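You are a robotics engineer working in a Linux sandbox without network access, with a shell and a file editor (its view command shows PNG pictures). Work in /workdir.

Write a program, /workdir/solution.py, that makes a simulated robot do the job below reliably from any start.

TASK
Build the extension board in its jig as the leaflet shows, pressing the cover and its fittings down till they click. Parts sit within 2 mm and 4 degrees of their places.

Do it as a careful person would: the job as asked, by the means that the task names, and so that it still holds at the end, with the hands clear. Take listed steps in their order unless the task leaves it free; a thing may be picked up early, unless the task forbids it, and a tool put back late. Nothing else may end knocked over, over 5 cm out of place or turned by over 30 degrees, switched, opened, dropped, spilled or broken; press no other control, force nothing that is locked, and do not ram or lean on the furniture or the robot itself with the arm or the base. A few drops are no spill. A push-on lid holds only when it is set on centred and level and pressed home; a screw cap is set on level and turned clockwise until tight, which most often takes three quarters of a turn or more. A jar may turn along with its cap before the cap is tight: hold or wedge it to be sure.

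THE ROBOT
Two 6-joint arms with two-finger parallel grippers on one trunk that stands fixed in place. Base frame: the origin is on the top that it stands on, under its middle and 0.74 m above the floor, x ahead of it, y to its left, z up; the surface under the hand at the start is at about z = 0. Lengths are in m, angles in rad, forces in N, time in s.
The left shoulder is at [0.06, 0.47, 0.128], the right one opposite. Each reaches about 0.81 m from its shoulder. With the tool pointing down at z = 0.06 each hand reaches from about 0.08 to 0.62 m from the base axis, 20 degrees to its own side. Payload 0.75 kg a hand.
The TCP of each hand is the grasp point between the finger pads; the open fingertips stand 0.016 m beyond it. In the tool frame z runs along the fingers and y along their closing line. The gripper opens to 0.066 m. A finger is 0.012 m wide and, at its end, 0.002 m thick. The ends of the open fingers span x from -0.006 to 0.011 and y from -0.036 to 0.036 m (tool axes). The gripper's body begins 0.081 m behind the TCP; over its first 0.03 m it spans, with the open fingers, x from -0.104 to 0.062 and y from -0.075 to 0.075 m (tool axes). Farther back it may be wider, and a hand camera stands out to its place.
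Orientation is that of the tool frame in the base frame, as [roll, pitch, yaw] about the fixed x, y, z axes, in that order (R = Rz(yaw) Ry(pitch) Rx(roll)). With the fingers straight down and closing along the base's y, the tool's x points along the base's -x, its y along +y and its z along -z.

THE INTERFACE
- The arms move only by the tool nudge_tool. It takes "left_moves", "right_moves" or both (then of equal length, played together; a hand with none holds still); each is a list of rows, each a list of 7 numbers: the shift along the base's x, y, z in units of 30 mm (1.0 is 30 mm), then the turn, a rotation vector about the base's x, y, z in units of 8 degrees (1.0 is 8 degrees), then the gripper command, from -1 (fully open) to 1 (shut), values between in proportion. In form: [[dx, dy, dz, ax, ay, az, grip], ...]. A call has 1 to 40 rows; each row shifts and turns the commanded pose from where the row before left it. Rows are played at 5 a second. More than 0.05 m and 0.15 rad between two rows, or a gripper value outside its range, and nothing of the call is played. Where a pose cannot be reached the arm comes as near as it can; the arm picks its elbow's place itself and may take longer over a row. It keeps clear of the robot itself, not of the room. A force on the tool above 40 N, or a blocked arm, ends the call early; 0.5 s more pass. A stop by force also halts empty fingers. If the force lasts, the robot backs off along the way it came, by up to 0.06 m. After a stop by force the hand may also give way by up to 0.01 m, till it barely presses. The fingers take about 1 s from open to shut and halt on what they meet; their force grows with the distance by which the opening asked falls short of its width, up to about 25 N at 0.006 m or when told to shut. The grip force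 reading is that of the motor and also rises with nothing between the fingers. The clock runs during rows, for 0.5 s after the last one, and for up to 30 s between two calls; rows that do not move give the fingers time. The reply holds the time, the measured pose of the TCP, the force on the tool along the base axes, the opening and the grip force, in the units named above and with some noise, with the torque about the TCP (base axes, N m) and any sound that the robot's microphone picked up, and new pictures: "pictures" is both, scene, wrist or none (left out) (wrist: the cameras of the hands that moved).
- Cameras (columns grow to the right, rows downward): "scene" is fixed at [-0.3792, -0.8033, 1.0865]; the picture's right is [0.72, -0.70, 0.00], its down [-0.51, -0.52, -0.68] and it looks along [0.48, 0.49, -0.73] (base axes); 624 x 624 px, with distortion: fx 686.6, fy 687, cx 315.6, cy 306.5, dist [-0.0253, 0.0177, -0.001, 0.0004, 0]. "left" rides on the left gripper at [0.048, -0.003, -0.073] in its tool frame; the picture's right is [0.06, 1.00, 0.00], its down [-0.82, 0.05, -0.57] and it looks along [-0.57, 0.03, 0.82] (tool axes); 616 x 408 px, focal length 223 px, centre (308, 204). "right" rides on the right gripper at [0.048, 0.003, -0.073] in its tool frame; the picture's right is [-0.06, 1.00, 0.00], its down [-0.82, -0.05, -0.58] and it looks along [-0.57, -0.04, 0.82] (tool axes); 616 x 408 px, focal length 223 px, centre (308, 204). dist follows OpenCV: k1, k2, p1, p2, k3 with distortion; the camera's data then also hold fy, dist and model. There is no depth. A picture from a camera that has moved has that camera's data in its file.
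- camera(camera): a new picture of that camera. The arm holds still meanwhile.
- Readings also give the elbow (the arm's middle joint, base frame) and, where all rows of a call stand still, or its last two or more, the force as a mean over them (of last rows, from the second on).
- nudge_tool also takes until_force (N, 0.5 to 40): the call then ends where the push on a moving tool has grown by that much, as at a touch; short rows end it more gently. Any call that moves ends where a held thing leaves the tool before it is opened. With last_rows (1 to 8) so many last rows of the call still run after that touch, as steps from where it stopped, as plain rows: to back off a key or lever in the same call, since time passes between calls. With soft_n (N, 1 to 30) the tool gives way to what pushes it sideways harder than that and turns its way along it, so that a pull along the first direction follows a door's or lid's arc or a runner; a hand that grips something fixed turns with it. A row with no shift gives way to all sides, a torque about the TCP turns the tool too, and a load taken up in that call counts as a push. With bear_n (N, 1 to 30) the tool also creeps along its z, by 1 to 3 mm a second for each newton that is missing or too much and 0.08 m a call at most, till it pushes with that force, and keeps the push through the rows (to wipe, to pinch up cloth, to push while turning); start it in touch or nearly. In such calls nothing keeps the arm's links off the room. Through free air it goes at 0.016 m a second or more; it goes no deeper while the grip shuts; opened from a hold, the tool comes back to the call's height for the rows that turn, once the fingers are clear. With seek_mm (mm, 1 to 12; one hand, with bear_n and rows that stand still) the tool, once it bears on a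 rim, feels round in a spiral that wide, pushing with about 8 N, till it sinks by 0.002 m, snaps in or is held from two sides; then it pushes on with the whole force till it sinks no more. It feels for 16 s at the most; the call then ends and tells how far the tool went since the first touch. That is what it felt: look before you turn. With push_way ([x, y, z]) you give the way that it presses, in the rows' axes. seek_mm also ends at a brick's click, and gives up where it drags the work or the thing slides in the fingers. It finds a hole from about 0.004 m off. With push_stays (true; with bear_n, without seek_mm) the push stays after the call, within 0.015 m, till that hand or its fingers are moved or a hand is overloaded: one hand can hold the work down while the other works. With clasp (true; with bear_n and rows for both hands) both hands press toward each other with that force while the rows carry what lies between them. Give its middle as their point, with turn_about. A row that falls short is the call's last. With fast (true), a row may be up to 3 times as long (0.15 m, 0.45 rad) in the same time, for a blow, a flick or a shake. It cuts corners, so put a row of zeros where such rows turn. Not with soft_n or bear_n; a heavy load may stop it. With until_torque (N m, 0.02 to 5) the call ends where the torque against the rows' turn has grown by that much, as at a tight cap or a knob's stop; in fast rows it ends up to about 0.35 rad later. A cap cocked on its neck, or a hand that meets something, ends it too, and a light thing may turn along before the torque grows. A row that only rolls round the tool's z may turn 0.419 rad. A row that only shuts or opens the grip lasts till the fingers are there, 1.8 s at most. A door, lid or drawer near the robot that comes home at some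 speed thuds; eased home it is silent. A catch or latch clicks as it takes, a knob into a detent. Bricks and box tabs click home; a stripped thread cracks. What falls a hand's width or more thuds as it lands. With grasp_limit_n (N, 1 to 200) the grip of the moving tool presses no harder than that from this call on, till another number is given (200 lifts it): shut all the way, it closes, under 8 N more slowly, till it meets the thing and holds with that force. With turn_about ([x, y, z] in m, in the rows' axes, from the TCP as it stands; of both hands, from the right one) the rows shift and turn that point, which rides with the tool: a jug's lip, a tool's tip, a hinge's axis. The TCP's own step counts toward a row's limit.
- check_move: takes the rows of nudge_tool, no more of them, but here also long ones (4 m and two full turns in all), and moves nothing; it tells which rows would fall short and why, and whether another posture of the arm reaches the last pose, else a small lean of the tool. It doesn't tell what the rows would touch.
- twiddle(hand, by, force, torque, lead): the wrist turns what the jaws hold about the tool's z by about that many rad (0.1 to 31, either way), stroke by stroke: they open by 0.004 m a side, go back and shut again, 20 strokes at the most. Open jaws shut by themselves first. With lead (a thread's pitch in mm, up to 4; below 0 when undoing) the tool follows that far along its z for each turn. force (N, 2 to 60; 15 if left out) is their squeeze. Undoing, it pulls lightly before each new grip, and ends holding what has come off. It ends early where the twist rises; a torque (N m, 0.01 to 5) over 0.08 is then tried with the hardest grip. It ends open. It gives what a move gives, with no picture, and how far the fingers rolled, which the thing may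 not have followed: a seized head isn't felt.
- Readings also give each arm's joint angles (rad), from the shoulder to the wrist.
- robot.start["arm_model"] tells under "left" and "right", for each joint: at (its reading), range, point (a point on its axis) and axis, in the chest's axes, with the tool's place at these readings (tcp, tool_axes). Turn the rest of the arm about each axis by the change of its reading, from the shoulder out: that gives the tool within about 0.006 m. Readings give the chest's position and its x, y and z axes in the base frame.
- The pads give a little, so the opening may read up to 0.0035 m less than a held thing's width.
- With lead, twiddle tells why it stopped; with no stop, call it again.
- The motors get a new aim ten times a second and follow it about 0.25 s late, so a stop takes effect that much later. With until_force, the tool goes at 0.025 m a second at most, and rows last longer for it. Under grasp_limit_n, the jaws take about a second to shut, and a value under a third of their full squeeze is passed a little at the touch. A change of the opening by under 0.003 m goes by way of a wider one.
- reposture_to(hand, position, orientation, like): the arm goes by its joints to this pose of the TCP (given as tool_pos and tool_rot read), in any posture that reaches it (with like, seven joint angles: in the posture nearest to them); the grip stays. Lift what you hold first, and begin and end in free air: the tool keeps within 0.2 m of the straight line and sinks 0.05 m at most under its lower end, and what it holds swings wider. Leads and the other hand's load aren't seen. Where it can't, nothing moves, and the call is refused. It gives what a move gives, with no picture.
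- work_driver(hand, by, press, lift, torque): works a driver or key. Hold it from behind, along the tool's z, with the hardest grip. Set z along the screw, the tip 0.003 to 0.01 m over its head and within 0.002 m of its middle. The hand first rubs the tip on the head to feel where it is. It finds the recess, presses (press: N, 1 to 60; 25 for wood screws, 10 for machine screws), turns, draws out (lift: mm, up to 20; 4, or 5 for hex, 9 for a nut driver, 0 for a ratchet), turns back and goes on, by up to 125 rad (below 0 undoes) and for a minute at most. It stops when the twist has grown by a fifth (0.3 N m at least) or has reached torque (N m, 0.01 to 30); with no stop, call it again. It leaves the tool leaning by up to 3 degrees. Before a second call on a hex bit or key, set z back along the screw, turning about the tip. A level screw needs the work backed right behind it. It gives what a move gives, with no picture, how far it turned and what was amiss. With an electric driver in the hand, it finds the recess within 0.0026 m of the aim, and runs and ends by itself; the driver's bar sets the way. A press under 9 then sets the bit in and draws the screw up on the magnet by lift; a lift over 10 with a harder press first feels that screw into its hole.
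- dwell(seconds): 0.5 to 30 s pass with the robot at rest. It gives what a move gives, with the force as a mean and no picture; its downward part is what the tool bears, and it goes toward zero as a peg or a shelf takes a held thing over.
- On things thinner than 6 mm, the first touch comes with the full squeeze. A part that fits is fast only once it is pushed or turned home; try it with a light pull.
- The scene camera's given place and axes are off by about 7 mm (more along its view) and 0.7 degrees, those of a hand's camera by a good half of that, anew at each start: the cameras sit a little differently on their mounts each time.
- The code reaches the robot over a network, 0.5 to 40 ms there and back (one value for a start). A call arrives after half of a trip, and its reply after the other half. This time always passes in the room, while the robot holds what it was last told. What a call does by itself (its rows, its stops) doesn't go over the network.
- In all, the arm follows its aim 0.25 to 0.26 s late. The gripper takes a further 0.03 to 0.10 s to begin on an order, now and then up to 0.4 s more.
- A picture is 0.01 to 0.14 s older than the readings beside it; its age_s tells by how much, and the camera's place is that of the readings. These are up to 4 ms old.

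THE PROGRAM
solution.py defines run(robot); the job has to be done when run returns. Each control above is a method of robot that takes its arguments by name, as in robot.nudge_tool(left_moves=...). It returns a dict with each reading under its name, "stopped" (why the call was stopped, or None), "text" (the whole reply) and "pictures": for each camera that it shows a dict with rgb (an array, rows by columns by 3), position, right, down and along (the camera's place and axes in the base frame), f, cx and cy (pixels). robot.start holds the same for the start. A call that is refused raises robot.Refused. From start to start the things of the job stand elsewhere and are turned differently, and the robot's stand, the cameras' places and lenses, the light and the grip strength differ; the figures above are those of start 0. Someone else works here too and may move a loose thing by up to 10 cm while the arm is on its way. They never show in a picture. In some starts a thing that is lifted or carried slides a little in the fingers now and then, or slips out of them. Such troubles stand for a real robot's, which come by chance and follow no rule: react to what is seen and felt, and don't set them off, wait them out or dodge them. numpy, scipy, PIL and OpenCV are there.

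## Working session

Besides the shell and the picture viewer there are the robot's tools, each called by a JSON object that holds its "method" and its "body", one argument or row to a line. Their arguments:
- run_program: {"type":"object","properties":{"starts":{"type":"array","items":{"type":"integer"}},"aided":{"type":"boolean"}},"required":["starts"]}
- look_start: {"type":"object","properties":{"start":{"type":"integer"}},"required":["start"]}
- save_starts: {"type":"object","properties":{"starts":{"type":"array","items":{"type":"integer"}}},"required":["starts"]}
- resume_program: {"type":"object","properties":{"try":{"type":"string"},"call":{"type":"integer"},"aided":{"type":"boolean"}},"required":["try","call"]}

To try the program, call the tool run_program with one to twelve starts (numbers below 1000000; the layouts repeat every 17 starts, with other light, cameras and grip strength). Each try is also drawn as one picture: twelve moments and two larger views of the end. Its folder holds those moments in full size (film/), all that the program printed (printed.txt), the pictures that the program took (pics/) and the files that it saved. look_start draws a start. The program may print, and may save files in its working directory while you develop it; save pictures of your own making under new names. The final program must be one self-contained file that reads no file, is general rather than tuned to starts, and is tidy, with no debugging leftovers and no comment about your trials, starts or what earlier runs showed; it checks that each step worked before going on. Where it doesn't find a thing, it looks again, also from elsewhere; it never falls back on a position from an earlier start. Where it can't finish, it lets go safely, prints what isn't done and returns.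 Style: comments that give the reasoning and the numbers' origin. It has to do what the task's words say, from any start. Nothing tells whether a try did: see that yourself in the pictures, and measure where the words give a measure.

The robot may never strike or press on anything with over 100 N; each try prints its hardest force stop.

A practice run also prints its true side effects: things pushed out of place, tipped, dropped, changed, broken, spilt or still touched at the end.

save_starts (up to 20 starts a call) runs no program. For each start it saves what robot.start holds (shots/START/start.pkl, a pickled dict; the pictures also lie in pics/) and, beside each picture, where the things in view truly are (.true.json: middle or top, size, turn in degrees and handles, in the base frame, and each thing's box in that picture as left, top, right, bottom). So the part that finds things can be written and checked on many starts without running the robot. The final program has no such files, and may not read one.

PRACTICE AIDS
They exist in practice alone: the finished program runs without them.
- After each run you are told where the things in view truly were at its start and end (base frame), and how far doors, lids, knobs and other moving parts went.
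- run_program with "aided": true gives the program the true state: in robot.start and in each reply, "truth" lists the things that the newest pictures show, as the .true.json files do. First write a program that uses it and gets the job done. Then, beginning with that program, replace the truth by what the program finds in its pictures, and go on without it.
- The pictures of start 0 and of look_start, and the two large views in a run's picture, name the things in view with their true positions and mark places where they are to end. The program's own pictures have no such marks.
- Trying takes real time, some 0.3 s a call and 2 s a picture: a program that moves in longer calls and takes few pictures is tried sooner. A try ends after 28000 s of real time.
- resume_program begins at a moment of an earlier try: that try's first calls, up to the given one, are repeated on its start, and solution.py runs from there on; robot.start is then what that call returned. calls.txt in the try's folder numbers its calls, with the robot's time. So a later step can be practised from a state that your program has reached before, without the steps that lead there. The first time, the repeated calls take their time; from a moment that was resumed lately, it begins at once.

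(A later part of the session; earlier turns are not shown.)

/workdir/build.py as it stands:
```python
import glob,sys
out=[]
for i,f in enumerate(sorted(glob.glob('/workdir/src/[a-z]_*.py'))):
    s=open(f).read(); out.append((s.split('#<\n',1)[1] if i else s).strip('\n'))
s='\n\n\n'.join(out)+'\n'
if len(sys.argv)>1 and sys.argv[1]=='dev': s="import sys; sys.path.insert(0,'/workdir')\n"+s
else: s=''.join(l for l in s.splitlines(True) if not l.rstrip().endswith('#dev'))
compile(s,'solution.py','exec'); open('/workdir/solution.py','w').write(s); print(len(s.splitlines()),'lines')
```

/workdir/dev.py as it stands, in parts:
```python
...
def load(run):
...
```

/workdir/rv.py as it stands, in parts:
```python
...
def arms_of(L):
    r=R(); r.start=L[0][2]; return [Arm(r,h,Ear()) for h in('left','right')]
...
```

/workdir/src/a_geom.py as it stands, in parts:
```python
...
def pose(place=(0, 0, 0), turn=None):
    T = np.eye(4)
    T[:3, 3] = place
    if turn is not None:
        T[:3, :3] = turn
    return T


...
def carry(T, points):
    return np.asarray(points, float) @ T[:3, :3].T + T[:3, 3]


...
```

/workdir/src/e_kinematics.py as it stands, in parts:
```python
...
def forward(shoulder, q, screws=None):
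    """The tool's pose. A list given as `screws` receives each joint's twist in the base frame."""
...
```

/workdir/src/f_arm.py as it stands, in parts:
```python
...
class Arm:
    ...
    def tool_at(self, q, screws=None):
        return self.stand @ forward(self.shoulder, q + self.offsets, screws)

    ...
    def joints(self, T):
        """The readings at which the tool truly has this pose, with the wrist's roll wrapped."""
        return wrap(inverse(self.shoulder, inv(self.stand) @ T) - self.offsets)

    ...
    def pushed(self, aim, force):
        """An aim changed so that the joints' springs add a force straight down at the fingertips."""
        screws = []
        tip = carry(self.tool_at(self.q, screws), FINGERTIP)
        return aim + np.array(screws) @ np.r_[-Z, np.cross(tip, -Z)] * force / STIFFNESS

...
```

```bash
cd /workdir && export OMP_NUM_THREADS=1 && sed -n 165,202p src/c_models.py; cat rv.py | head -20; cat > zz2.py <<'E'
import sys,glob,collections; from rv import *
rows=[]
for d in sorted(glob.glob('runs/05[5789]*')):
    try: L=dev.load(d[5:])
    except Exception as e: continue
    base=None
    for i,(n,k,r,note) in enumerate(L):
        if n!='nudge_tool' or 'refused' in r: continue
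        h='left' if 'left_moves' in k else 'right'; m=np.array(k[h+'_moves'])
        down=(np.abs(m[:,[0,1,3,4,5]]).max()<2e-3) and m[:,2].min()<0 and m[:,2].max()<=1e-9 and m[:,2].min()>-0.06 and 'until_force' not in k
        if down:
            if base is None: base=L[i-1][2][h+'_contact_force'][2]; first=i
            last=(d[5:],first,i,note[0],note[1],h,base,r[h+'_contact_force'][2],np.hypot(r[h+'_tool_pos'][0]-.06,abs(r[h+'_tool_pos'][1])-.47),r[h+'_tool_pos'][2])
        elif base is not None: rows.append(last); base=None
for ph in sorted({r[4] for r in rows}):
    g=np.array([r[7]-r[6] for r in rows if r[4]==ph]); f=np.array([r[7] for r in rows if r[4]==ph]); print(ph,len(g),'growth',np.percentile(g,[1,50,90,99,100]).round(1),'abs',np.percentile(f,[1,50,90,99,100]).round(1))
for r in sorted(rows,key=lambda r:r[6]-r[7])[:25]: print(r[:6],np.round(r[6:],3))
E
python zz2.py
```

```text
                 clicks=False, press_at=None, straddle=0):
        self.name, self.mesh, self.grips, self.grip_at = name, mesh, grips, np.array(grip_at, float)
        self.slide, self.turns, self.depth, self.clicks = slide, turns, depth, clicks
        self.body = [(mesh, np.eye(4))]
        self.symmetries = [flat(0, 0, 0, 2 * np.pi * k / turns) for k in range(turns)]
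        self.top = mesh.high[2]
        self.press_at, self.straddle = press_at or (0, 0, self.top), straddle
        self.radius = np.linalg.norm(np.maximum(mesh.high, -mesh.low)[:2])
        # Any higher than this over its place, it may be standing on the rim; a long one with one end.
        self.proud = depth - 4 if self.radius < 50 else depth / 2 - 0.5
        self.gauge = 35 < (mesh.high - mesh.low)[1] < 120  # broad and level, so of use for the calibration


QUARTER = np.pi / 2
ROUND = 12  # a round part is tried at this many turns
JIG, LEAFLET = Kind("jig", jig_mesh()), Kind("leaflet", leaflet_mesh())
STAND, BLOCK = Kind("strip stand", stand_mesh(), turns=2), Kind("small parts stand", block_mesh(), turns=2)
# The fingertips stay 1 to 3 mm over whatever the part comes to rest in.
SHELL = Kind("shell", shell_mesh(), [(0, 58)], (0, 0, 3), slide=40, depth=8)
COVER = Kind("cover", cover_mesh(), [(0, 58)], (0, 0, 11), slide=40, depth=10, clicks=True,
             press_at=(-16, 0, 28))  # on a bar between two windows
STRIPS = {name: Kind(name + " strip", strip_mesh(name), [(0, 8)], (TABS[name], 0, 14.5),
                     turns=1 if TABS[name] else 2, depth=RECESS) for name in CHANNELS}
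TERMINAL = Kind("terminal block", terminal_mesh(), [(0, 32), (QUARTER, 18)], (0, 0, 9.5),
                turns=2, depth=RECESS)
SOCKET = Kind("socket", socket_mesh(), [(0, 46), (QUARTER, 40)], (0, 0, 11), depth=11, clicks=True)
# A push on the sloping rocker would tilt the switch, and a catch holds a part as it finds it. So a
# finger presses on each end of its frame, with 2 mm to spare toward the rocker's high end and the edge.
SWITCH = Kind("switch", switch_mesh(), [(0, 28), (QUARTER, 19)], (0, 0, 11), depth=11, clicks=True,
              press_at=(0, 0.2, 18), straddle=23)
LENS = Kind("pilot lens", turned_mesh(3.6, ((5.9, 9), (5.9, 18), (3.6, 20.7)), 0.9 * WHITE, YELLOW),
            [(k * np.pi / 6, 12) for k in range(6)], (0, 0, 9), turns=ROUND, depth=9, clicks=True)
FUSE = Kind("fuse holder", turned_mesh(4.4, ((6.9, 9), (6.9, 20.8)), STEEL, DARK),
            [(k * np.pi / 6, 14) for k in range(6)], (0, 0, 9), turns=ROUND, depth=9, clicks=True)

# The leaflet's steps in their order: each part with its place in the jig's frame.
STEPS = ([(SHELL, flat(0, 0, JIG_TOP))]
         + [(STRIPS[name], flat(30, y, SHELL_TOP - RECESS)) for name, y in CHANNELS.items()]
"""Views of a logged run, with the calibration that the run had (or none)."""
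from vis import *
from h_room import *
from lay import truth,shot_truth,KIND
class R: pass
def arms_of(L):
    r=R(); r.start=L[0][2]; return [Arm(r,h,Ear()) for h in('left','right')]
def views(run,logged=True):
    L=dev.load(run); arms=arms_of(L)
    for i,(n,k,r,note) in enumerate(L):
        for j,a in enumerate(arms):
            if a.hand in (r.get('pictures') or {}):
                a.read(r)
                if logged and i+1<len(L) and L[i+1][3]: a.offsets,a.mount,_,a.stand=(*L[i+1][3][3][j],np.eye(4))[:4]
                v=a.view(); v.i,v.note,v.reply=i,note,r; yield v
aside 3 growth [7.3 8.8 9.  9.1 9.1] abs [11.9 12.3 24.7 27.5 27.8]
descend 464 growth [-2.   0.   0.9  2.1 14.3] abs [ 0.6  2.8  3.6  4.1 17.4]
insert 456 growth [-1.1  1.7  8.  11.4 12.6] abs [ 1.   3.8 10.6 14.  15. ]
press 260 growth [-1.7  1.5  6.5  9.3 10.6] abs [ 1.1  3.9  9.3 11.6 12.6]
('058_start155', 340, 344, 'fuse holder', 'descend', 'left') [ 3.1  17.4   0.42  0.03]
('055_start132', 132, 140, 'terminal block', 'insert', 'left') [ 2.4  15.    0.43  0.04]
('057_start138', 135, 139, 'terminal block', 'insert', 'left') [ 2.7  15.    0.43  0.04]
('059_start170', 68, 70, 'green strip', 'insert', 'right') [ 1.5  13.2   0.46  0.04]
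('059_start170', 117, 122, 'terminal block', 'insert', 'left') [ 2.4  13.9   0.45  0.04]
('055_start132', 422, 427, 'fuse holder', 'insert', 'left') [ 2.8  14.2   0.41  0.06]
('055_start133', 452, 457, 'fuse holder', 'insert', 'left') [ 2.8  14.2   0.41  0.07]
('057_start142', 118, 119, 'terminal block', 'insert', 'left') [ 2.7  13.8   0.42  0.05]
('057_start145', 114, 118, 'terminal block', 'insert', 'left') [ 2.5  13.5   0.39  0.04]
('058_start151', 103, 106, 'black strip', 'insert', 'right') [ 3.3  14.3   0.43  0.05]
('059_start164', 329, 333, 'pilot lens', 'insert', 'left') [ 2.2  12.8   0.46  0.07]
('059_start159', 281, 284, 'socket', 'press', 'right') [ 2.   12.6   0.47  0.07]
('057_start145', 177, 178, 'socket', 'insert', 'left') [ 2.9  13.4   0.42  0.07]
('055_start133', 430, 435, 'pilot lens', 'insert', 'left') [ 2.5  12.7   0.42  0.07]
('055_start133', 125, 133, 'terminal block', 'insert', 'left') [ 3.5  13.5   0.43  0.04]
('058_start149', 131, 137, 'terminal block', 'insert', 'left') [ 2.9  12.9   0.43  0.04]
('059_start163', 156, 160, 'terminal block', 'insert', 'left') [ 2.2  12.2   0.43  0.04]
('055_start141', 79, 82, 'green strip', 'insert', 'right') [ 2.6  12.4   0.44  0.05]
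('059_start159', 124, 129, 'terminal block', 'insert', 'left') [ 3.2  13.    0.42  0.04]
('059_start164', 103, 107, 'black strip', 'insert', 'right') [ 2.8  12.4   0.45  0.04]
('055_start133', 371, 371, 'switch', 'insert', 'left') [ 4.1  13.6   0.43  0.08]
('057_start137', 288, 290, 'switch', 'press', 'left') [ 2.1  11.6   0.48  0.08]
('057_start145', 75, 76, 'green strip', 'insert', 'right') [ 3.   12.5   0.49  0.05]
('059_start145', 31, 34, 'shell', 'insert', 'left') [ 2.3  11.8   0.47  0.03]
('059_start159', 315, 317, 'switch', 'press', 'left') [ 2.   11.5   0.44  0.08]
```

```bash
cd /workdir && export OMP_NUM_THREADS=1 && cat > zz3.py <<'E'
from rv import *
L=dev.load('059_start170'); a=arms_of(L)[0]
for p,yaw in (((192.6,314.5,16.7),-1.752),((150,350,17),-1.7),((220,250,17),-1.7),((300,300,17),-1.7),((300,100,50),-1.6),((300,-20,40),-1.6),((560,450,25),3.1)):
    T=pose(p,Rotation.from_euler('xyz',[np.pi,0,yaw]).as_matrix()); a.q=a.joints(T)
    s=[]; tip=carry(a.tool_at(a.q,s),FINGERTIP); J=np.array([np.array(s)@np.r_[e,np.cross(tip,e)] for e in np.eye(3)])
    C=J/STIFFNESS@J.T; print(p,'r',round(np.hypot(p[0]-60,p[1]-470)),'free N/mm',round(1/C[2,2],2),'stuck N/mm',np.linalg.inv(C)[2].round(2), 'pushed', (forward(a.shoulder,a.pushed(a.q,1))-forward(a.shoulder,a.q))[2,3].round(2))
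E
python zz3.py; python build.py dev
```

```text
(192.6, 314.5, 16.7) r 204 free N/mm 2.82 stuck N/mm [-0.65  0.8   4.32] pushed -0.35
(150, 350, 17) r 150 free N/mm 3.39 stuck N/mm [-0.76  1.07  5.59] pushed -0.29
(220, 250, 17) r 272 free N/mm 2.04 stuck N/mm [-0.44  0.62  2.89] pushed -0.48
(300, 300, 17) r 294 free N/mm 1.85 stuck N/mm [-0.55  0.4   2.55] pushed -0.54
(300, 100, 50) r 441 free N/mm 0.93 stuck N/mm [-0.2   0.31  1.14] pushed -1.06
(300, -20, 40) r 546 free N/mm 0.65 stuck N/mm [-0.12  0.25  0.76] pushed -1.51
(560, 450, 25) r 500 free N/mm 0.79 stuck N/mm [-0.31  0.01  0.94] pushed -1.27
2436 lines
```

{"method": "run_program", "body": {
  "starts": [419],
  "aided": true
}}

```text
start 419: the program ran to its end; ended at 1100 s after 445 calls; force stops 1, the hardest at 43 N; side effects: none; picture: runs/066_start419/film.png
truly, at the start (base frame, m): white lower shell middle [0.191, 0.308, 0.011], turned 78.0 degrees; red contact strip middle [0.118, -0.22, 0.012], turned -116.0 degrees; green contact strip middle [0.473, -0.145, 0.012], turned -86.0 degrees; black contact strip middle [0.43, -0.346, 0.012], turned 110.0 degrees; terminal block middle [0.383, 0.266, 0.01], turned 173.0 degrees; blue cover middle [0.405, 0.053, 0.014], turned -92.0 degrees; socket insert middle [0.208, -0.005, 0.01], turned -99.0 degrees; socket insert middle [0.207, -0.2, 0.01], turned 84.0 degrees; socket insert middle [0.327, -0.511, 0.01], turned 96.0 degrees; socket insert middle [0.524, -0.363, 0.01], turned -90.0 degrees; switch module middle [0.137, 0.038, 0.011], turned 108.0 degrees; fuse holder middle [0.397, 0.468, 0.011], turned 28.0 degrees; pilot lens middle [0.48, 0.124, 0.01], turned 8.0 degrees; strip stand middle [0.33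, -0.325, 0.006], turned -90.0 degrees; small parts stand middle [0.405, 0.345, 0.007], turned -90.0 degrees; leaflet middle [0.614, -0.067, 0.133], turned -88.0 degrees
truly, at the end (base frame, m): white lower shell middle [0.3, -0.023, 0.021], turned -90.0 degrees; blue cover middle [0.3, -0.025, 0.036], turned -90.0 degrees; socket insert middle [0.3, 0.014, 0.049], turned -90.0 degrees; socket insert middle [0.3, -0.032, 0.049], turned -90.0 degrees; socket insert middle [0.3, -0.124, 0.049], turned -90.0 degrees; socket insert middle [0.3, -0.078, 0.049], turned -90.0 degrees; switch module middle [0.3, 0.054, 0.051], turned -90.0 degrees; fuse holder middle [0.286, 0.084, 0.052], turned -172.0 degrees; pilot lens middle [0.313, 0.084, 0.051], turned 2.0 degrees; strip stand middle [0.33, -0.325, 0.006], turned -90.0 degrees; small parts stand middle [0.405, 0.345, 0.007], turned -90.0 degrees; white tray middle [0.235, 0.87, 0.013], turned -90.0 degrees
Setback: the left arm was stopped in row 1 (left hand): the force on the tool passed its limit at 43 N (the readings are from after the stop); the commanded pose is now the measured one.
Setback: the pilot lens does not go in.
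```

```bash
cd /workdir && export OMP_NUM_THREADS=1 && sed -n 1,75p runs/066_start419/trace.txt | cut -c1-210; grep -n "EV" runs/066_start419/trace.txt | cut -c1-200; python - <<'E'
from rv import *
L=dev.load('066_start419')
for i,(n,k,r,note) in enumerate(L[:70]):
    if i>24: print(i,note[1],r['left_tool_pos'],r['left_tool_rot'],r['left_contact_force'],r['left_finger_gap'],(np.degrees(note[3][0][0]).round(1),tw(note[3][0][3]).round(1)) if r.get('pictures') else '')
print('end',np.degrees(L[-1][3][3][0][0]).round(1),dev.tw(L[-1][3][3][0][3]).round(1))
E
```

```text
0 == survey 0.00
0 reject leaflet 0 0.76 0.27 251 4.25 [502.9 -54.2 0.0]
0 reject leaflet 0 0.68 0.08 273 1.24 [566.5 -52.6 0.0]
0 reject leaflet 0 0.73 0.28 251 4.37 [532.6 -53.0 0.0]
0 fit jig 0 0.83 0.42 494 2.56 [296.2 -17.3 0.0]
0 new jig 0 1.30 [296.6 -21.5 -5.9]
0 fit cover 0 0.80 0.55 584 7.31 [411.0 55.2 0.0]
0 new cover 0 1.40 [412.9 55.4 -2.5]
0 reject shell 0 0.44 0.08 479 0.17 [616.1 130.1 0.0]
0 reject shell 0 0.42 0.11 434 0.46 [652.1 134.8 0.0]
0 reject shell 0 0.43 0.15 366 0.38 [544.3 23.8 0.0]
0 fit small parts stand 0 0.79 0.53 132 6.09 [410.9 351.6 0.0]
0 new small parts stand 0 1.37 [411.6 352.2 -2.9]
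0 reject socket 0 0.53 0.18 61 0.04 [529.1 128.1 0.0]
0 reject socket 0 0.44 0.14 72 0.06 [529.1 54.1 0.0]
0 reject socket 0 0.42 0.13 70 0.12 [527.7 97.6 0.0]
0 fit terminal block 0 0.58 0.41 85 3.78 [390.0 273.7 0.0]
0 new terminal block 0 1.04 [390.1 273.4 -0.0]
0 fit pilot lens 0 0.66 0.45 15 1.73 [487.8 129.6 0.0]
0 new pilot lens 0 1.16 [489.5 131.5 0.0]
0 fit fuse holder 0 0.78 0.47 26 2.40 [400.6 474.8 0.0]
0 new fuse holder 0 1.30 [401.4 476.6 -0.1]
2 fit leaflet 0 0.56 0.63 317 11.24 [529.5 -87.0 0.0]
2 new leaflet 0 1.25 [529.8 -90.2 -4.6]
2 fit jig 0 0.86 0.46 378 4.50 [308.5 -39.4 0.0]
2 fit jig 0 0.69 0.41 357 6.71 [309.3 -19.7 0.0]
2 fit strip stand 0 0.67 0.68 774 18.83 [324.7 -326.5 0.0]
2 new strip stand 0 1.40 [324.3 -324.9 3.4]
2 fit cover 0 0.80 0.61 648 15.71 [405.4 50.0 0.0]
2 fit socket 0 0.70 0.72 111 2.10 [323.6 -509.0 0.0]
2 new socket 0 1.47 [324.9 -502.4 3.1]
2 fit pilot lens 0 0.86 0.58 20 4.34 [482.8 118.9 0.0]
2 fit pilot lens 0 0.94 0.62 19 2.69 [484.5 120.5 0.0]
2 fit pilot lens 0 0.57 0.59 13 2.14 [479.2 113.6 0.0]
2 fit fuse holder 0 0.69 0.48 20 2.17 [413.2 -296.2 0.0]
7 fit jig 0 0.81 0.31 596 7.04 [301.3 -17.6 0.0]
7 fit socket 0 0.93 0.58 139 2.30 [210.0 -1.8 0.0]
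7 new socket 0 1.56 [210.9 -2.9 -0.9]
7 fit socket 0 0.48 0.34 76 0.24 [214.5 -186.0 0.0]
7 new socket 0 0.86 [209.9 -189.0 -0.2]
7 reject fuse holder 0 0.70 0.16 22 0.74 [454.0 289.4 0.0]
7 reject fuse holder 0 0.58 0.08 24 0.39 [319.7 -85.7 10.0]
7 reject fuse holder 0 0.53 0.17 23 0.79 [464.4 312.2 0.0]
8 fit jig 0 0.77 0.38 450 8.32 [301.9 -20.2 0.0]
8 fit cover 0 0.78 0.50 406 19.50 [405.4 54.8 0.0]
8 fit switch 0 0.73 0.37 101 0.40 [142.5 41.5 0.0]
8 new switch 0 1.15 [139.2 39.2 -0.3]
8 fit pilot lens 0 0.57 0.35 27 1.82 [476.0 128.7 0.0]
8 reject fuse holder 0 0.74 0.11 22 0.52 [175.6 -19.0 0.0]
8 reject fuse holder 0 0.58 0.16 30 0.86 [152.5 -29.9 0.0]
8 reject fuse holder 0 0.55 0.15 28 0.77 [473.0 88.0 0.0]
10 fit jig 0 0.77 0.50 699 12.61 [301.4 -20.1 0.0]
10 fit strip stand 0 0.79 0.66 846 19.11 [327.4 -320.7 0.0]
10 fit socket 0 0.87 0.89 88 2.87 [208.2 -194.3 0.0]
10 fit socket 0 1.00 0.89 88 1.89 [206.2 -192.4 0.0]
10 fit black strip 0 0.50 0.43 304 2.99 [425.4 -342.4 0.0]
10 new black strip 0 0.98 [428.5 -343.5 -0.5]
10 reject fuse holder 0 0.45 0.24 19 1.03 [491.8 -357.0 0.0]
11 fit jig 0 0.74 0.54 368 14.74 [299.5 -23.2 0.0]
11 fit cover 0 0.80 0.64 278 22.67 [406.7 60.6 0.0]
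11 fit socket 0 0.88 0.85 109 4.73 [206.5 -193.9 0.0]
11 reject pilot lens 0 0.54 0.07 28 0.39 [463.3 -165.9 0.0]
11 reject pilot lens 0 0.49 0.09 32 0.51 [466.2 -209.0 0.0]
11 reject pilot lens 0 0.49 0.06 17 0.23 [458.1 -123.1 0.0]
11 reject fuse holder 0 0.25 0.18 42 1.17 [155.5 -155.3 0.0]
12 reg 0.56 204 [0.8 10.0 -2.6 0.2 -0.3 -0.0]
12 fit strip stand 0 0.57 0.59 207 27.67 [333.0 -319.6 0.0]
12 fit socket 0 0.84 0.85 102 4.16 [330.6 -508.6 0.0]
12 reject fuse holder 0 0.30 0.43 18 1.82 [502.5 -383.9 0.0]
12 reject fuse holder 0 0.44 0.36 19 1.58 [169.5 -436.2 0.0]
13 reg 0.59 182 [-0.8 -0.6 -0.1 -0.1 -0.0 0.0]
13 fit shell 0 0.81 0.72 350 3.91 [197.7 308.2 0.0]
13 new shell 0 1.58 [193.4 312.4 -0.2]
13 fit red strip 0 0.36 0.50 300 2.68 [118.5 -217.2 0.0]
13 new red strip 0 0.91 [121.5 -217.1 -0.4]
135:36 EV setback shell descend the left arm was stopped in row 1 (left hand): the force on the tool passed its limit at 43 N (the readings are from after the stop); the commanded pose is now the meas
137:38 EV adrift [-2.4 -1.4 -0.2 -0.2 -5.9 2.2]
171:65 EV seek None (-0.00 0.00 0.00)
172:66 EV eased stop (0.70 -2.30 1.20)
174:68 EV adrift [-0.2 -3.7 -2.3 0.4 0.1 -0.5]
212:92 EV seek hand): it sank and bears again, or i (-0.00 -0.00 -0.01)
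213:93 EV eased stop (0.70 -0.30 -0.40)
215:95 EV adrift [-0.2 -5.6 -0.1 -2.6 -2.7 -1.2]
354:172 EV slid
427:230 EV slid
594:346 EV seek None (-0.00 0.00 0.00)
595:347 EV eased stop (-0.70 2.20 -0.40)
597:347 EV blocked pilot lens
598:348 EV adrift [0.6 -5.5 2.7 -0.9 -5.2 2.0]
609:357 EV seek None (-0.00 0.00 0.00)
610:358 EV eased stop (-0.10 1.90 -0.60)
612:358 EV blocked pilot lens
613:359 EV adrift [-0.1 -3.6 -1.5 1.2 -2.2 0.6]
623:367 EV seek None (-0.00 0.00 0.00)
624:368 EV eased stop (-0.70 2.40 0.60)
626:368 EV blocked pilot lens
627:369 EV adrift [-0.3 -5.0 0.1 -0.3 -1.8 0.9]
628:369 EV setback pilot lens insert the pilot lens does not go in
25 descend [0.192, 0.3132, 0.0313] [3.117, -0.002, -1.75] [-1.0, -1.9, 2.4] 0.0661 
26 descend [0.1918, 0.3138, 0.0224] [3.119, -0.002, -1.75] [0.3, -1.1, 3.7] 0.0661 
27 descend [0.1922, 0.3135, 0.0167] [3.119, -0.002, -1.752] [-0.9, -0.8, 8.1] 0.0661 
28 descend [0.1922, 0.3135, 0.0167] [3.119, -0.002, -1.752] [-2.2, 0.9, 12.5] 0.0661 
29 descend [0.1922, 0.3135, 0.0166] [3.119, -0.002, -1.752] [-3.2, 0.8, 17.7] 0.0661 
30 descend [0.1922, 0.3135, 0.0166] [3.119, -0.003, -1.752] [-4.1, 2.4, 22.8] 0.0661 
31 descend [0.1922, 0.3135, 0.0166] [3.119, -0.003, -1.752] [-3.3, 3.2, 22.0] 0.0661 
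32 descend [0.1922, 0.3135, 0.0166] [3.119, -0.003, -1.752] [-4.9, 5.7, 28.7] 0.0661 
33 descend [0.1922, 0.3135, 0.0166] [3.119, -0.003, -1.752] [-4.8, 6.8, 29.2] 0.0661 
34 descend [0.1922, 0.3134, 0.0165] [3.117, -0.003, -1.752] [-4.7, 5.2, 33.7] 0.0661 
35 descend [0.193, 0.313, 0.017] [3.121, -0.005, -1.754] [1.2, 2.2, 1.1] 0.0602 
36 descend [0.1928, 0.313, 0.017] [3.121, -0.005, -1.754] [0.1, -2.7, 2.2] 0.0571 
37 open [0.1929, 0.3132, 0.017] [3.121, -0.005, -1.752] [1.3, 1.1, 0.9] 0.0661 
38 open [0.1922, 0.3137, 0.072] [3.113, -0.003, -1.752] [1.6, 1.3, -4.2] 0.0661 
39 open [0.1923, 0.3135, 0.0721] [3.113, -0.003, -1.752] [0.7, 1.9, -3.4] 0.0661 (array([-0.3, -0.1, -0.4,  1.3, -0.6,  0.3]), array([-0. , -0. ,  0.7, -0. ,  0. ,  0. ]))
40 hover [0.2024, 0.3623, 0.1321] [-3.114, 0.009, 1.382] [-1.9, -0.3, -2.2] 0.0661 (array([-0.3,  0.1, -0.4,  1.2, -0.8,  0.4]), array([ 0.1,  0.1,  0.6,  0. , -0. ,  0. ]))
41 close [0.1915, 0.3085, 0.0422] [-3.115, 0.0, 1.386] [1.1, 0.4, 2.6] 0.0661 (array([-0.2,  0.1, -0.4,  1.2, -0.7,  0.4]), array([ 0.2,  0.1,  0.4,  0. , -0.1,  0. ]))
42 descend [0.1911, 0.3067, 0.0389] [-3.115, -0.002, 1.386] [-0.5, -2.4, 3.2] 0.0661 
43 descend [0.1917, 0.3067, 0.031] [-3.115, 0.0, 1.388] [0.8, -0.9, 4.2] 0.0661 
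44 descend [0.1914, 0.307, 0.0233] [-3.115, 0.0, 1.388] [0.0, -1.6, 3.7] 0.0661 
45 descend [0.1914, 0.3069, 0.0169] [-3.115, 0.0, 1.386] [-0.9, -0.4, 6.7] 0.0658 
46 descend [0.1916, 0.3068, 0.0168] [-3.115, 0.0, 1.386] [-2.0, 1.7, 13.5] 0.0655 
47 descend [0.1916, 0.3068, 0.0168] [-3.115, 0.0, 1.386] [-3.0, 0.8, 13.4] 0.0655 
48 descend [0.1916, 0.3068, 0.0168] [-3.117, -0.001, 1.386] [-5.0, 2.8, 18.3] 0.0655 
49 descend [0.1916, 0.3068, 0.0168] [-3.117, -0.001, 1.386] [-5.8, 4.2, 23.3] 0.0655 
50 descend [0.1916, 0.3068, 0.0167] [-3.117, -0.001, 1.386] [-2.8, 2.5, 23.1] 0.0655 
51 descend [0.1916, 0.3068, 0.0168] [-3.117, 0.001, 1.386] [-2.3, 2.8, 22.5] 0.0571 
52 lift [0.1911, 0.3079, 0.0503] [-3.117, 0.0, 1.381] [-0.7, -0.5, -5.3] 0.0571 (array([-0.2,  0.1, -0.4,  1.2, -0.7,  0.4]), array([ 0.2,  0.1,  0.4,  0. , -0.1,  0. ]))
53 carry [0.3004, -0.0157, 0.0602] [3.114, 0.015, -1.566] [1.3, -1.3, 1.4] 0.0571 (array([-0.2,  0.1, -0.4,  1.2, -0.7,  0.4]), array([ 0.2,  0.1,  0.4,  0. , -0.1,  0. ]))
54 near [0.3003, -0.0159, 0.0461] [3.114, 0.018, -1.557] [1.1, -1.1, 1.5] 0.0571 (array([-0.3,  0.1, -0.3,  1.2, -0.8,  0.3]), array([ 0.1, -0. ,  1. , -0. , -0. ,  0. ]))
55 insert [0.2996, -0.0178, 0.0376] [3.115, 0.016, -1.565] [-0.8, -1.4, 1.3] 0.0571 
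56 insert [0.3005, -0.0158, 0.0339] [3.114, 0.019, -1.564] [2.4, -5.1, 0.3] 0.0571 
57 insert [0.3013, -0.0161, 0.0376] [3.114, 0.019, -1.564] [0.4, -3.1, 1.4] 0.0571 
58 insert [0.3001, -0.0153, 0.0344] [3.111, 0.021, -1.565] [3.1, -6.2, 0.1] 0.0571 
59 insert [0.2995, -0.0156, 0.0339] [3.11, 0.019, -1.564] [0.5, -3.4, -1.8] 0.0571 
60 insert [0.3003, -0.0162, 0.0363] [3.11, 0.018, -1.564] [3.2, -8.1, 0.1] 0.0571 
61 insert [0.3003, -0.016, 0.0361] [3.11, 0.018, -1.564] [2.9, -5.9, -0.8] 0.0571 
62 insert [0.3009, -0.0168, 0.0376] [3.112, 0.014, -1.564] [3.5, -6.9, 0.4] 0.0571 
63 insert [0.3013, -0.0171, 0.0342] [3.115, 0.008, -1.562] [2.1, -4.4, 0.8] 0.0571 
64 insert [0.3016, -0.017, 0.0328] [3.117, 0.007, -1.562] [1.3, -3.6, 1.7] 0.0571 
65 insert [0.3007, -0.0159, 0.0273] [3.136, -0.026, -1.536] [-1.1, 4.0, 6.4] 0.0571 
66 insert [0.3007, -0.0159, 0.0273] [3.136, -0.028, -1.536] [0.7, -2.3, 1.2] 0.0571 
67 open [0.3037, -0.0155, 0.0279] [-3.142, -0.031, -1.532] [3.2, -5.5, 1.1] 0.0658 
68 verify [0.3033, -0.0149, 0.0573] [3.138, -0.026, -1.534] [2.5, -4.0, -3.2] 0.0661 
69 verify [0.2924, -0.0147, 0.057] [3.14, 0.606, -3.113] [0.7, -0.3, 2.4] 0.0661 (array([-0.3,  0.1, -0.3,  1.2, -0.9,  0.3]), array([ 0. , -0.1,  1.4, -0.1, -0. ,  0. ]))
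end [-0.3 -0.2  0.4  1.1 -1.4  0.4] [ 0.2  0.5 -0.5  0.2 -0.1  0. ]
```

```bash
cd /workdir && cat src/g_calibration.py
```

```text
from f_arm import *
#<
# ---------------------------------------------------------------------------------------------
# Calibration. The hands lie degrees from where they are read, as if each joint had an offset. The
# offsets, the cameras' mounts, the tilt of the arms' stands and the jig's place are solved for
# together, from every sighting of the fingers, of the jig and of large things that lie level.
# ---------------------------------------------------------------------------------------------

OFFSET_DOUBT = np.array([25, 12, 12, 60, 15, 35]) / 1000  # rad; adds up to the stated 2 to 6 degrees
MOUNT_DOUBT = np.r_[2.5, 2.5, 4.5, np.full(3, 0.3 * DEG)]  # the stated error of a hand camera
STAND_DOUBT = np.r_[1.5, 0.35 * DEG, 0.35 * DEG]           # in height and about x and y
JITTER = spread(0.35, 0.15)                                # of a camera; what offsets cannot explain


class Calibration:
    def __init__(self, arms):
        self.arms, self.mounts, self.sightings = arms, [arm.mount for arm in arms], []
        self.prior = np.r_[np.tile(np.r_[OFFSET_DOUBT, MOUNT_DOUBT, STAND_DOUBT], 2), 1e3, 1e3, 10] ** -2.0
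        self.state, self.covariance = np.zeros(len(self.prior)), np.diag(1 / self.prior)

    @property
    def jig(self):
        x, y, yaw = self.state[-3:]
        return flat(x, y, 0, yaw)

    def sensitivity(self, arm, q, seen, landmark):
        """The pose of a body `seen` by a camera, and the slope of its misfit with the state."""
        screws, J, first = [], np.zeros((6, len(self.state))), 15 * self.arms.index(arm)
        J[:, first + 6:first + 12] = adjoint(inv(seen))
        if landmark == "fingers":
            return arm.mount @ seen, J
        T = arm.tool_at(q, screws) @ arm.mount @ seen
        J[:, first:first + 6] = adjoint(inv(T)) @ np.transpose(screws)
        J[:, first + 12:first + 15] = adjoint(inv(T) @ pose(arm.shoulder))[:, 2:5]
        if landmark == "jig":
            J[:2, -3:-1], J[5, -1] = -self.jig[:2, :2].T, -1
        return T, J

    def doubt(self, view, seen, landmark=None):
        """How unsure the calibration leaves a body's pose in the camera, as a twist of the body."""
        J = self.sensitivity(view.arm, view.q, seen, landmark)[1]
        return J @ self.covariance @ J.T + reframe(inv(seen), JITTER)

    def add(self, view, fit, landmark):
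        """Takes in a fit of the "fingers", of the "jig", or of a thing on the "table"."""
        # The fit leans on its expected pose; that is taken out again, so that nothing counts twice.
        noise = np.linalg.inv(fit.information + np.linalg.inv(spread(30, 20)))
        seen = fit.T @ from_twist(noise @ fit.gradient)
        noise += reframe(inv(fit.T), JITTER)
        if landmark == "table":
            noise += spread((1e3, 1e3, 0.3), (0.2, 0.2, 1e3))
        self.sightings.append((view.arm, view.q, seen, landmark, np.linalg.inv(noise)))
        for fresh in (True, False):
            self.improve(fresh)
        view.camera = view.arm.tool_at(view.q) @ view.arm.mount

    def improve(self, fresh):
        """A Gauss-Newton step. Outliers count less; a `fresh` sighting is given its chance first."""
        normal, pull = np.diag(self.prior), self.prior * np.r_[self.state[:-3], 0, 0, 0]
        for sighting in self.sightings:
            arm, q, seen, landmark, weight = sighting
            T, J = self.sensitivity(arm, q, seen, landmark)
            nominal = {"fingers": np.eye(4), "jig": self.jig, "table": flat(*T[:2, 3], 0, yaw_of(T))}
            miss = to_twist(inv(nominal[landmark]) @ T)
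            if not (fresh and sighting is self.sightings[-1]):
                weight = weight / (1 + miss @ weight @ miss / 12)
            normal, pull = normal + J.T @ weight @ J, pull + J.T @ weight @ miss
        self.covariance = np.linalg.inv(normal)
        self.state -= self.covariance @ pull
        for arm, mount, values in zip(self.arms, self.mounts, self.state[:-3].reshape(2, -1)):
            arm.offsets, arm.mount = values[:6].copy(), mount @ from_twist(values[6:12])
            arm.stand = pose(arm.shoulder) @ from_twist(np.r_[0, 0, values[12:], 0]) @ pose(-arm.shoulder)
```

```bash
cd /workdir && export OMP_NUM_THREADS=1 && grep -n "plan\|grasp\| in \| over \|fingers\|fit shell\|hand" runs/066_start419/trace.txt | cut -c1-200 | head -70; python - <<'E'
from rv import *
L=dev.load('066_start419'); m0=arms_of(L)[0].mount; last=None
for i,(n,k,r,note) in enumerate(L):
    if note and (i<60 or i%40==0):
        m=dev.tw(inv(m0)@note[3][0][1]).round(1)
        if last is None or (m!=last).any(): print(i,note[0],note[1],m,[t[1][:3,3].round(1) for t in note[2] if t[0]=='shell'])
        last=m
E
```

```text
72:13 fit shell 0 0.81 0.72 350 3.91 [197.7 308.2 0.0]
87:16 fit shell 0 0.95 0.48 805 7.95 [192.8 310.8 0.0]
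95:17 fit shell 0 0.70 0.36 451 10.29 [199.8 311.8 0.0]
123:20 plan shell left 0.89 66 [193.6 310.7 0.0] [-4.0 0.0 -18.5 0.0 0.0 0.0] [302.5 -22.3 10.0]
125:22 fit shell 0 0.95 0.59 1036 15.72 [195.4 309.1 0.0]
129:22 plan shell left -0.11 66 [196.3 308.7 0.0] [-4.0 0.0 -18.5 0.0 0.0 0.0] [303.4 -22.8 10.0]
130:23 fit shell 0 0.90 0.41 1448 19.21 [198.1 305.6 0.0]
133:23 plan shell left -0.11 66 [196.5 307.6 0.0] [-4.0 0.0 -18.5 0.0 0.0 0.0] [303.4 -22.8 10.0]
135:36 EV setback shell descend the left arm was stopped in row 1 (left hand): the force on the tool passed its limit at 43 N (the readings are from after the stop); the commanded pose is now the meas
138:39 fit shell 0 0.92 0.55 1303 25.38 [196.0 304.4 0.0]
141:39 plan shell left 0.90 66 [197.3 308.0 0.0] [4.0 0.0 -18.5 -0.0 -0.0 -180.0] [304.0 -23.1 10.0]
142:40 fit shell 0 0.91 0.56 1180 32.54 [196.5 307.7 0.0]
146:40 plan shell left -0.10 66 [197.3 309.8 0.0] [4.0 0.0 -18.5 -0.0 -0.0 -180.0] [304.0 -23.2 10.0]
147:41 fit shell 0 0.86 0.41 1387 36.94 [197.8 308.2 0.0]
150:41 plan shell left -0.10 66 [197.8 308.2 0.0] [4.0 0.0 -18.5 -0.0 -0.0 -180.0] [304.0 -23.2 10.0]
152:51 grasp 57.10 [-0.5 0.0 -0.4 -0.1 -0.1 0.4] [-5.5 0.3 0.0 -0.3 0.0 0.0]
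153:52 hand 0.35 0.38 1508 [-0.0 -0.0 0.1 0.0 0.2 -0.7] [-0.3 0.1 0.8 0.0 -0.0 -0.5] 57.10
155:53 hand 0.37 0.39 1506 [-0.1 -0.1 0.2 -0.0 0.1 -0.4] [-0.3 -0.1 0.7 0.0 -0.1 -0.3] 57.10
158:54 hand 0.36 0.38 1504 [-0.1 -0.1 0.2 0.0 0.2 -0.4] [-0.3 -0.0 0.7 -0.1 0.0 -0.3] 57.10
169:62 over [0.2 0.1 11.3 -0.2 -0.0 -0.1]
170:64 in [0.6 0.8 6.5 0.1 -0.4 0.0] False [-3.9 -0.5 -0.3 0.0 0.0 0.4]
173:66 in [0.3 0.3 1.4 1.2 -2.5 1.4] False [-4.1 -1.2 -0.0 -1.4 1.0 2.7]
180:69 plan red strip right 0.22 24 [122.0 -217.7 0.0] [50.0 0.0 -30.0 -0.0 -0.0 -180.0] [288.1 -53.1 14.3]
185:71 plan red strip right -0.78 24 [122.0 -218.1 0.0] [50.0 0.0 -30.0 -0.0 -0.0 -180.0] [287.4 -52.6 14.0]
188:72 plan red strip right -0.78 24 [122.2 -218.2 0.0] [50.0 0.0 -30.0 -0.0 -0.0 -180.0] [287.4 -52.6 14.0]
190:76 grasp 6.70 [-1.4 0.4 0.9 -0.0 0.0 0.4] [-4.2 -1.8 -0.5 0.1 0.0 0.0]
191:77 hand 0.33 0.33 397 [0.3 -0.3 0.1 0.1 -0.1 -0.8] [1.7 -0.1 0.8 0.1 -16.4 -2.1] 6.70
193:78 hand 0.34 0.37 393 [0.3 0.1 0.1 -0.0 -0.0 -0.2] [0.8 0.1 0.3 0.1 -11.8 -1.5] 6.70
197:79 hand 0.33 0.32 390 [0.2 0.1 0.2 0.1 0.0 -0.5] [1.9 0.0 0.8 -0.0 -15.1 -1.9] 6.70
210:88 over [0.7 0.0 10.6 0.0 0.1 0.0]
211:91 in [-0.7 0.3 5.1 0.3 0.6 -0.0] False [-3.7 -1.6 0.5 -0.1 1.0 0.7]
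212:92 EV seek hand): it sank and bears again, or i (-0.00 -0.00 -0.01)
214:93 in [-0.3 0.2 -0.0 0.4 -0.1 -0.0] False [-3.6 -1.4 0.7 -0.1 0.0 0.4]
221:96 plan green strip right 0.38 24 [476.8 -143.7 0.0] [-4.0 0.0 -30.0 0.0 0.0 0.0] [304.1 -52.7 13.7]
227:98 plan green strip right -0.62 24 [476.4 -143.4 0.0] [-4.0 0.0 -30.0 0.0 0.0 0.0] [305.3 -52.1 14.6]
231:99 plan green strip right -0.62 24 [476.6 -143.4 -0.0] [-4.0 0.0 -30.0 0.0 0.0 0.0] [303.2 -52.6 14.3]
233:103 grasp 6.70 [-0.1 -0.9 1.8 0.5 -0.1 0.2] [-4.6 -1.6 0.5 0.2 1.0 0.0]
234:104 hand 0.28 0.29 374 [0.1 -0.0 0.0 -0.0 -0.1 -0.8] [-0.3 0.2 0.1 0.1 -4.9 -1.0] 6.70
236:105 hand 0.38 0.42 372 [0.2 0.4 0.1 -0.0 -0.1 -0.1] [-0.4 0.3 -0.0 0.1 -9.1 -1.2] 6.70
240:106 hand 0.39 0.43 380 [0.1 0.3 0.0 -0.0 -0.1 -0.1] [-0.3 0.3 0.2 0.2 -4.3 -0.6] 6.70
246:108 over [-0.0 -0.1 11.1 0.0 -0.1 -0.1]
247:111 in [-0.0 0.3 3.0 -0.2 -0.2 -0.0] False [-3.4 -2.0 0.7 0.2 2.0 0.4]
253:114 plan black strip right 0.30 24 [434.3 -345.0 0.0] [-42.0 0.0 -30.0 -0.0 -0.0 -180.0] [319.6 -52.6 14.3]
258:115 plan black strip right -0.70 24 [433.9 -344.6 0.0] [-42.0 0.0 -30.0 -0.0 -0.0 -180.0] [319.9 -52.7 14.0]
262:116 plan black strip right -0.70 24 [433.8 -344.7 0.0] [-42.0 0.0 -30.0 -0.0 -0.0 -180.0] [319.9 -52.7 14.0]
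265:121 grasp 6.70 [0.8 -1.6 1.7 0.4 -0.1 -0.1] [-5.8 -2.3 0.5 0.5 0.0 0.0]
266:122 hand 0.44 0.45 291 [0.1 0.4 0.2 -0.0 -0.1 -0.5] [0.1 0.4 0.4 -0.0 -0.3 -0.5] 6.70
268:123 hand 0.47 0.46 295 [0.2 0.5 0.1 -0.0 -0.3 -0.2] [0.4 0.5 -0.0 -0.1 -1.4 -0.4] 6.70
272:124 hand 0.48 0.47 297 [0.2 0.4 0.3 -0.0 -0.2 -0.2] [0.1 0.4 0.6 -0.1 0.1 -0.2] 6.70
285:133 over [-0.3 -0.4 10.9 -0.2 -0.1 -0.1]
286:135 in [0.1 -0.8 0.0 -0.0 0.0 -0.1] False [-4.0 -1.9 0.6 0.3 0.0 0.2]
292:138 plan terminal block left 1.17 34 [388.7 266.0 -0.0] [-0.0 4.0 -25.0 0.0 0.0 -90.0] [303.7 69.3 14.6]
296:140 plan terminal block left 0.17 34 [387.6 267.0 0.0] [-0.0 4.0 -25.0 0.0 0.0 -90.0] [303.7 69.3 14.6]
299:141 plan terminal block left 0.17 34 [387.7 266.8 0.0] [-0.0 4.0 -25.0 0.0 0.0 -90.0] [303.7 69.3 14.6]
301:145 grasp 16.80 [-0.7 0.1 0.7 -0.1 -0.0 0.1] [-4.7 -0.8 0.6 0.5 0.0 0.0]
302:146 hand 0.46 0.45 145 [-0.2 0.3 0.0 0.0 -0.2 0.1] [-0.2 0.3 0.1 0.0 -0.7 0.1] 16.80
304:147 hand 0.42 0.42 142 [-0.2 0.3 0.1 0.0 -0.1 0.2] [-0.2 0.2 0.3 0.1 -0.5 0.1] 16.80
308:148 hand 0.37 0.37 141 [-0.2 0.2 0.1 0.0 -0.2 0.1] [-0.3 0.2 0.5 0.1 -0.4 0.2] 16.80
314:150 over [-0.4 0.2 11.7 -0.0 0.0 -0.1]
315:156 in [-0.9 -0.6 0.8 0.0 0.3 0.0] False [-3.5 -0.7 0.0 -0.0 1.0 0.4]
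337:163 plan cover left 0.34 66 [408.6 54.1 0.0] [-4.0 0.0 -26.5 0.0 0.0 0.0] [303.7 -23.1 22.3]
344:164 plan cover left -0.66 66 [408.9 54.7 0.0] [-4.0 0.0 -26.5 0.0 0.0 0.0] [303.8 -23.0 22.0]
348:165 plan cover left -0.66 66 [409.1 54.8 0.0] [-4.0 0.0 -26.5 0.0 0.0 0.0] [303.8 -22.8 22.0]
350:170 grasp 57.10 [0.6 0.5 1.6 -0.0 -0.1 0.2] [-4.1 -1.8 0.0 -0.4 0.0 0.0]
351:171 hand 0.35 0.34 1167 [0.1 0.1 0.0 -0.0 -0.1 -0.2] [0.1 0.1 0.0 0.0 -0.2 -0.2] 57.10
353:172 hand 0.17 0.32 1134 [0.8 -0.5 0.3 -0.1 0.9 -0.4] [-0.1 0.3 4.2 -0.1 -0.8 -0.2] 57.10
358:173 hand 0.31 0.31 1195 [0.1 -0.2 -0.3 0.0 0.2 -0.1] [0.1 -0.2 -0.4 -0.0 0.2 -0.1] 57.10
368:179 over [0.3 0.0 13.8 -0.0 0.0 -0.2]
369:182 in [-0.8 0.3 2.8 -0.1 0.0 -0.1] False [-4.3 -1.5 0.6 0.2 0.0 0.1]
379:195 plan socket left 0.61 62 [211.7 -3.6 0.0] [-4.0 0.0 -26.5 0.0 0.0 0.0] [304.0 15.7 38.6]
1 survey start [ 0.   0.3 -1.4 -0.  -0.  -0. ] []
4 survey start [ 0.1  0.3 -1.4 -0.  -0.   0. ] []
8 survey jig [ 0.1 -0.6 -3.9 -0.1 -0.1 -0. ] []
9 survey jig [-0.  -0.6 -3.6 -0.1 -0.  -0. ] []
11 survey jig [ 0.1 -0.9 -4.2 -0.2 -0.1 -0. ] []
12 survey explore [ 0.1 -1.  -4.2 -0.2 -0.1 -0. ] []
13 survey explore [ 0.  -0.8 -3.5 -0.1 -0.  -0. ] []
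14 survey explore [ 0.  -0.8 -3.6 -0.1 -0.  -0. ] [array([193.3, 312.2,   0. ])]
16 survey explore [ 0.4 -1.  -4.  -0.2 -0.  -0. ] [array([191.7, 312.3,   0. ])]
17 survey explore [ 0.6 -0.8 -4.8 -0.3 -0.1 -0.1] [array([192.8, 311.5,   0. ])]
18 survey explore [ 0.6 -0.6 -5.  -0.2 -0.  -0. ] [array([193.6, 310.8,   0. ])]
21 shell hover [ 0.5 -0.6 -4.9 -0.2 -0.  -0. ] [array([193.6, 310.7,   0. ])]
23 shell close [ 0.5  0.4 -6.  -0.2  0.   0. ] [array([196.3, 308.7,   0. ])]
40 shell hover [ 0.6  0.9 -6.6 -0.1  0.   0. ] [array([197.3, 308. ,   0. ])]
54 shell near [ 0.4  1.6 -6.5 -0.1  0.   0. ] [array([303.8, -23.1,  43.2])]
55 shell insert [ 0.3  1.8 -6.5 -0.1  0.1  0.1] [array([303.6, -22.7,  29.5])]
80 red strip insert [ 0.5  2.7 -8.  -0.   0.1  0. ] [array([303.3, -22.9,   9.9])]
120 black strip descend [ 0.6  2.7 -8.  -0.1  0.1  0. ] [array([304. , -22.7,  10. ])]
160 cover verify [ 0.3  2.9 -8.1 -0.1  0.1  0.1] [array([303.9, -23.4,   9.8])]
200 socket descend [ 0.5  3.  -8.2 -0.1  0.   0. ] [array([303.6, -22.9,  10. ])]
240 socket open [ 0.3  3.  -8.1 -0.1  0.   0. ] [array([304.5, -22.8,  10.3])]
280 socket carry [ 0.4  3.  -8.1 -0.1  0.   0. ] [array([304.5, -23. ,  10. ])]
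320 switch press [ 0.3  3.1 -8.2 -0.1  0.   0. ] [array([303.9, -23.3,  10.2])]
360 pilot lens near [ 0.3  2.9 -8.1 -0.1  0.   0. ] [array([303.8, -22.8,   9.9])]
400 pilot lens press [ 0.3  3.  -8.2 -0.1  0.   0. ] [array([304.1, -23.1,  10. ])]
440 fuse holder press [ 0.4  3.  -8.2 -0.1  0.   0. ] [array([303.7, -22.8,  10.3])]
```

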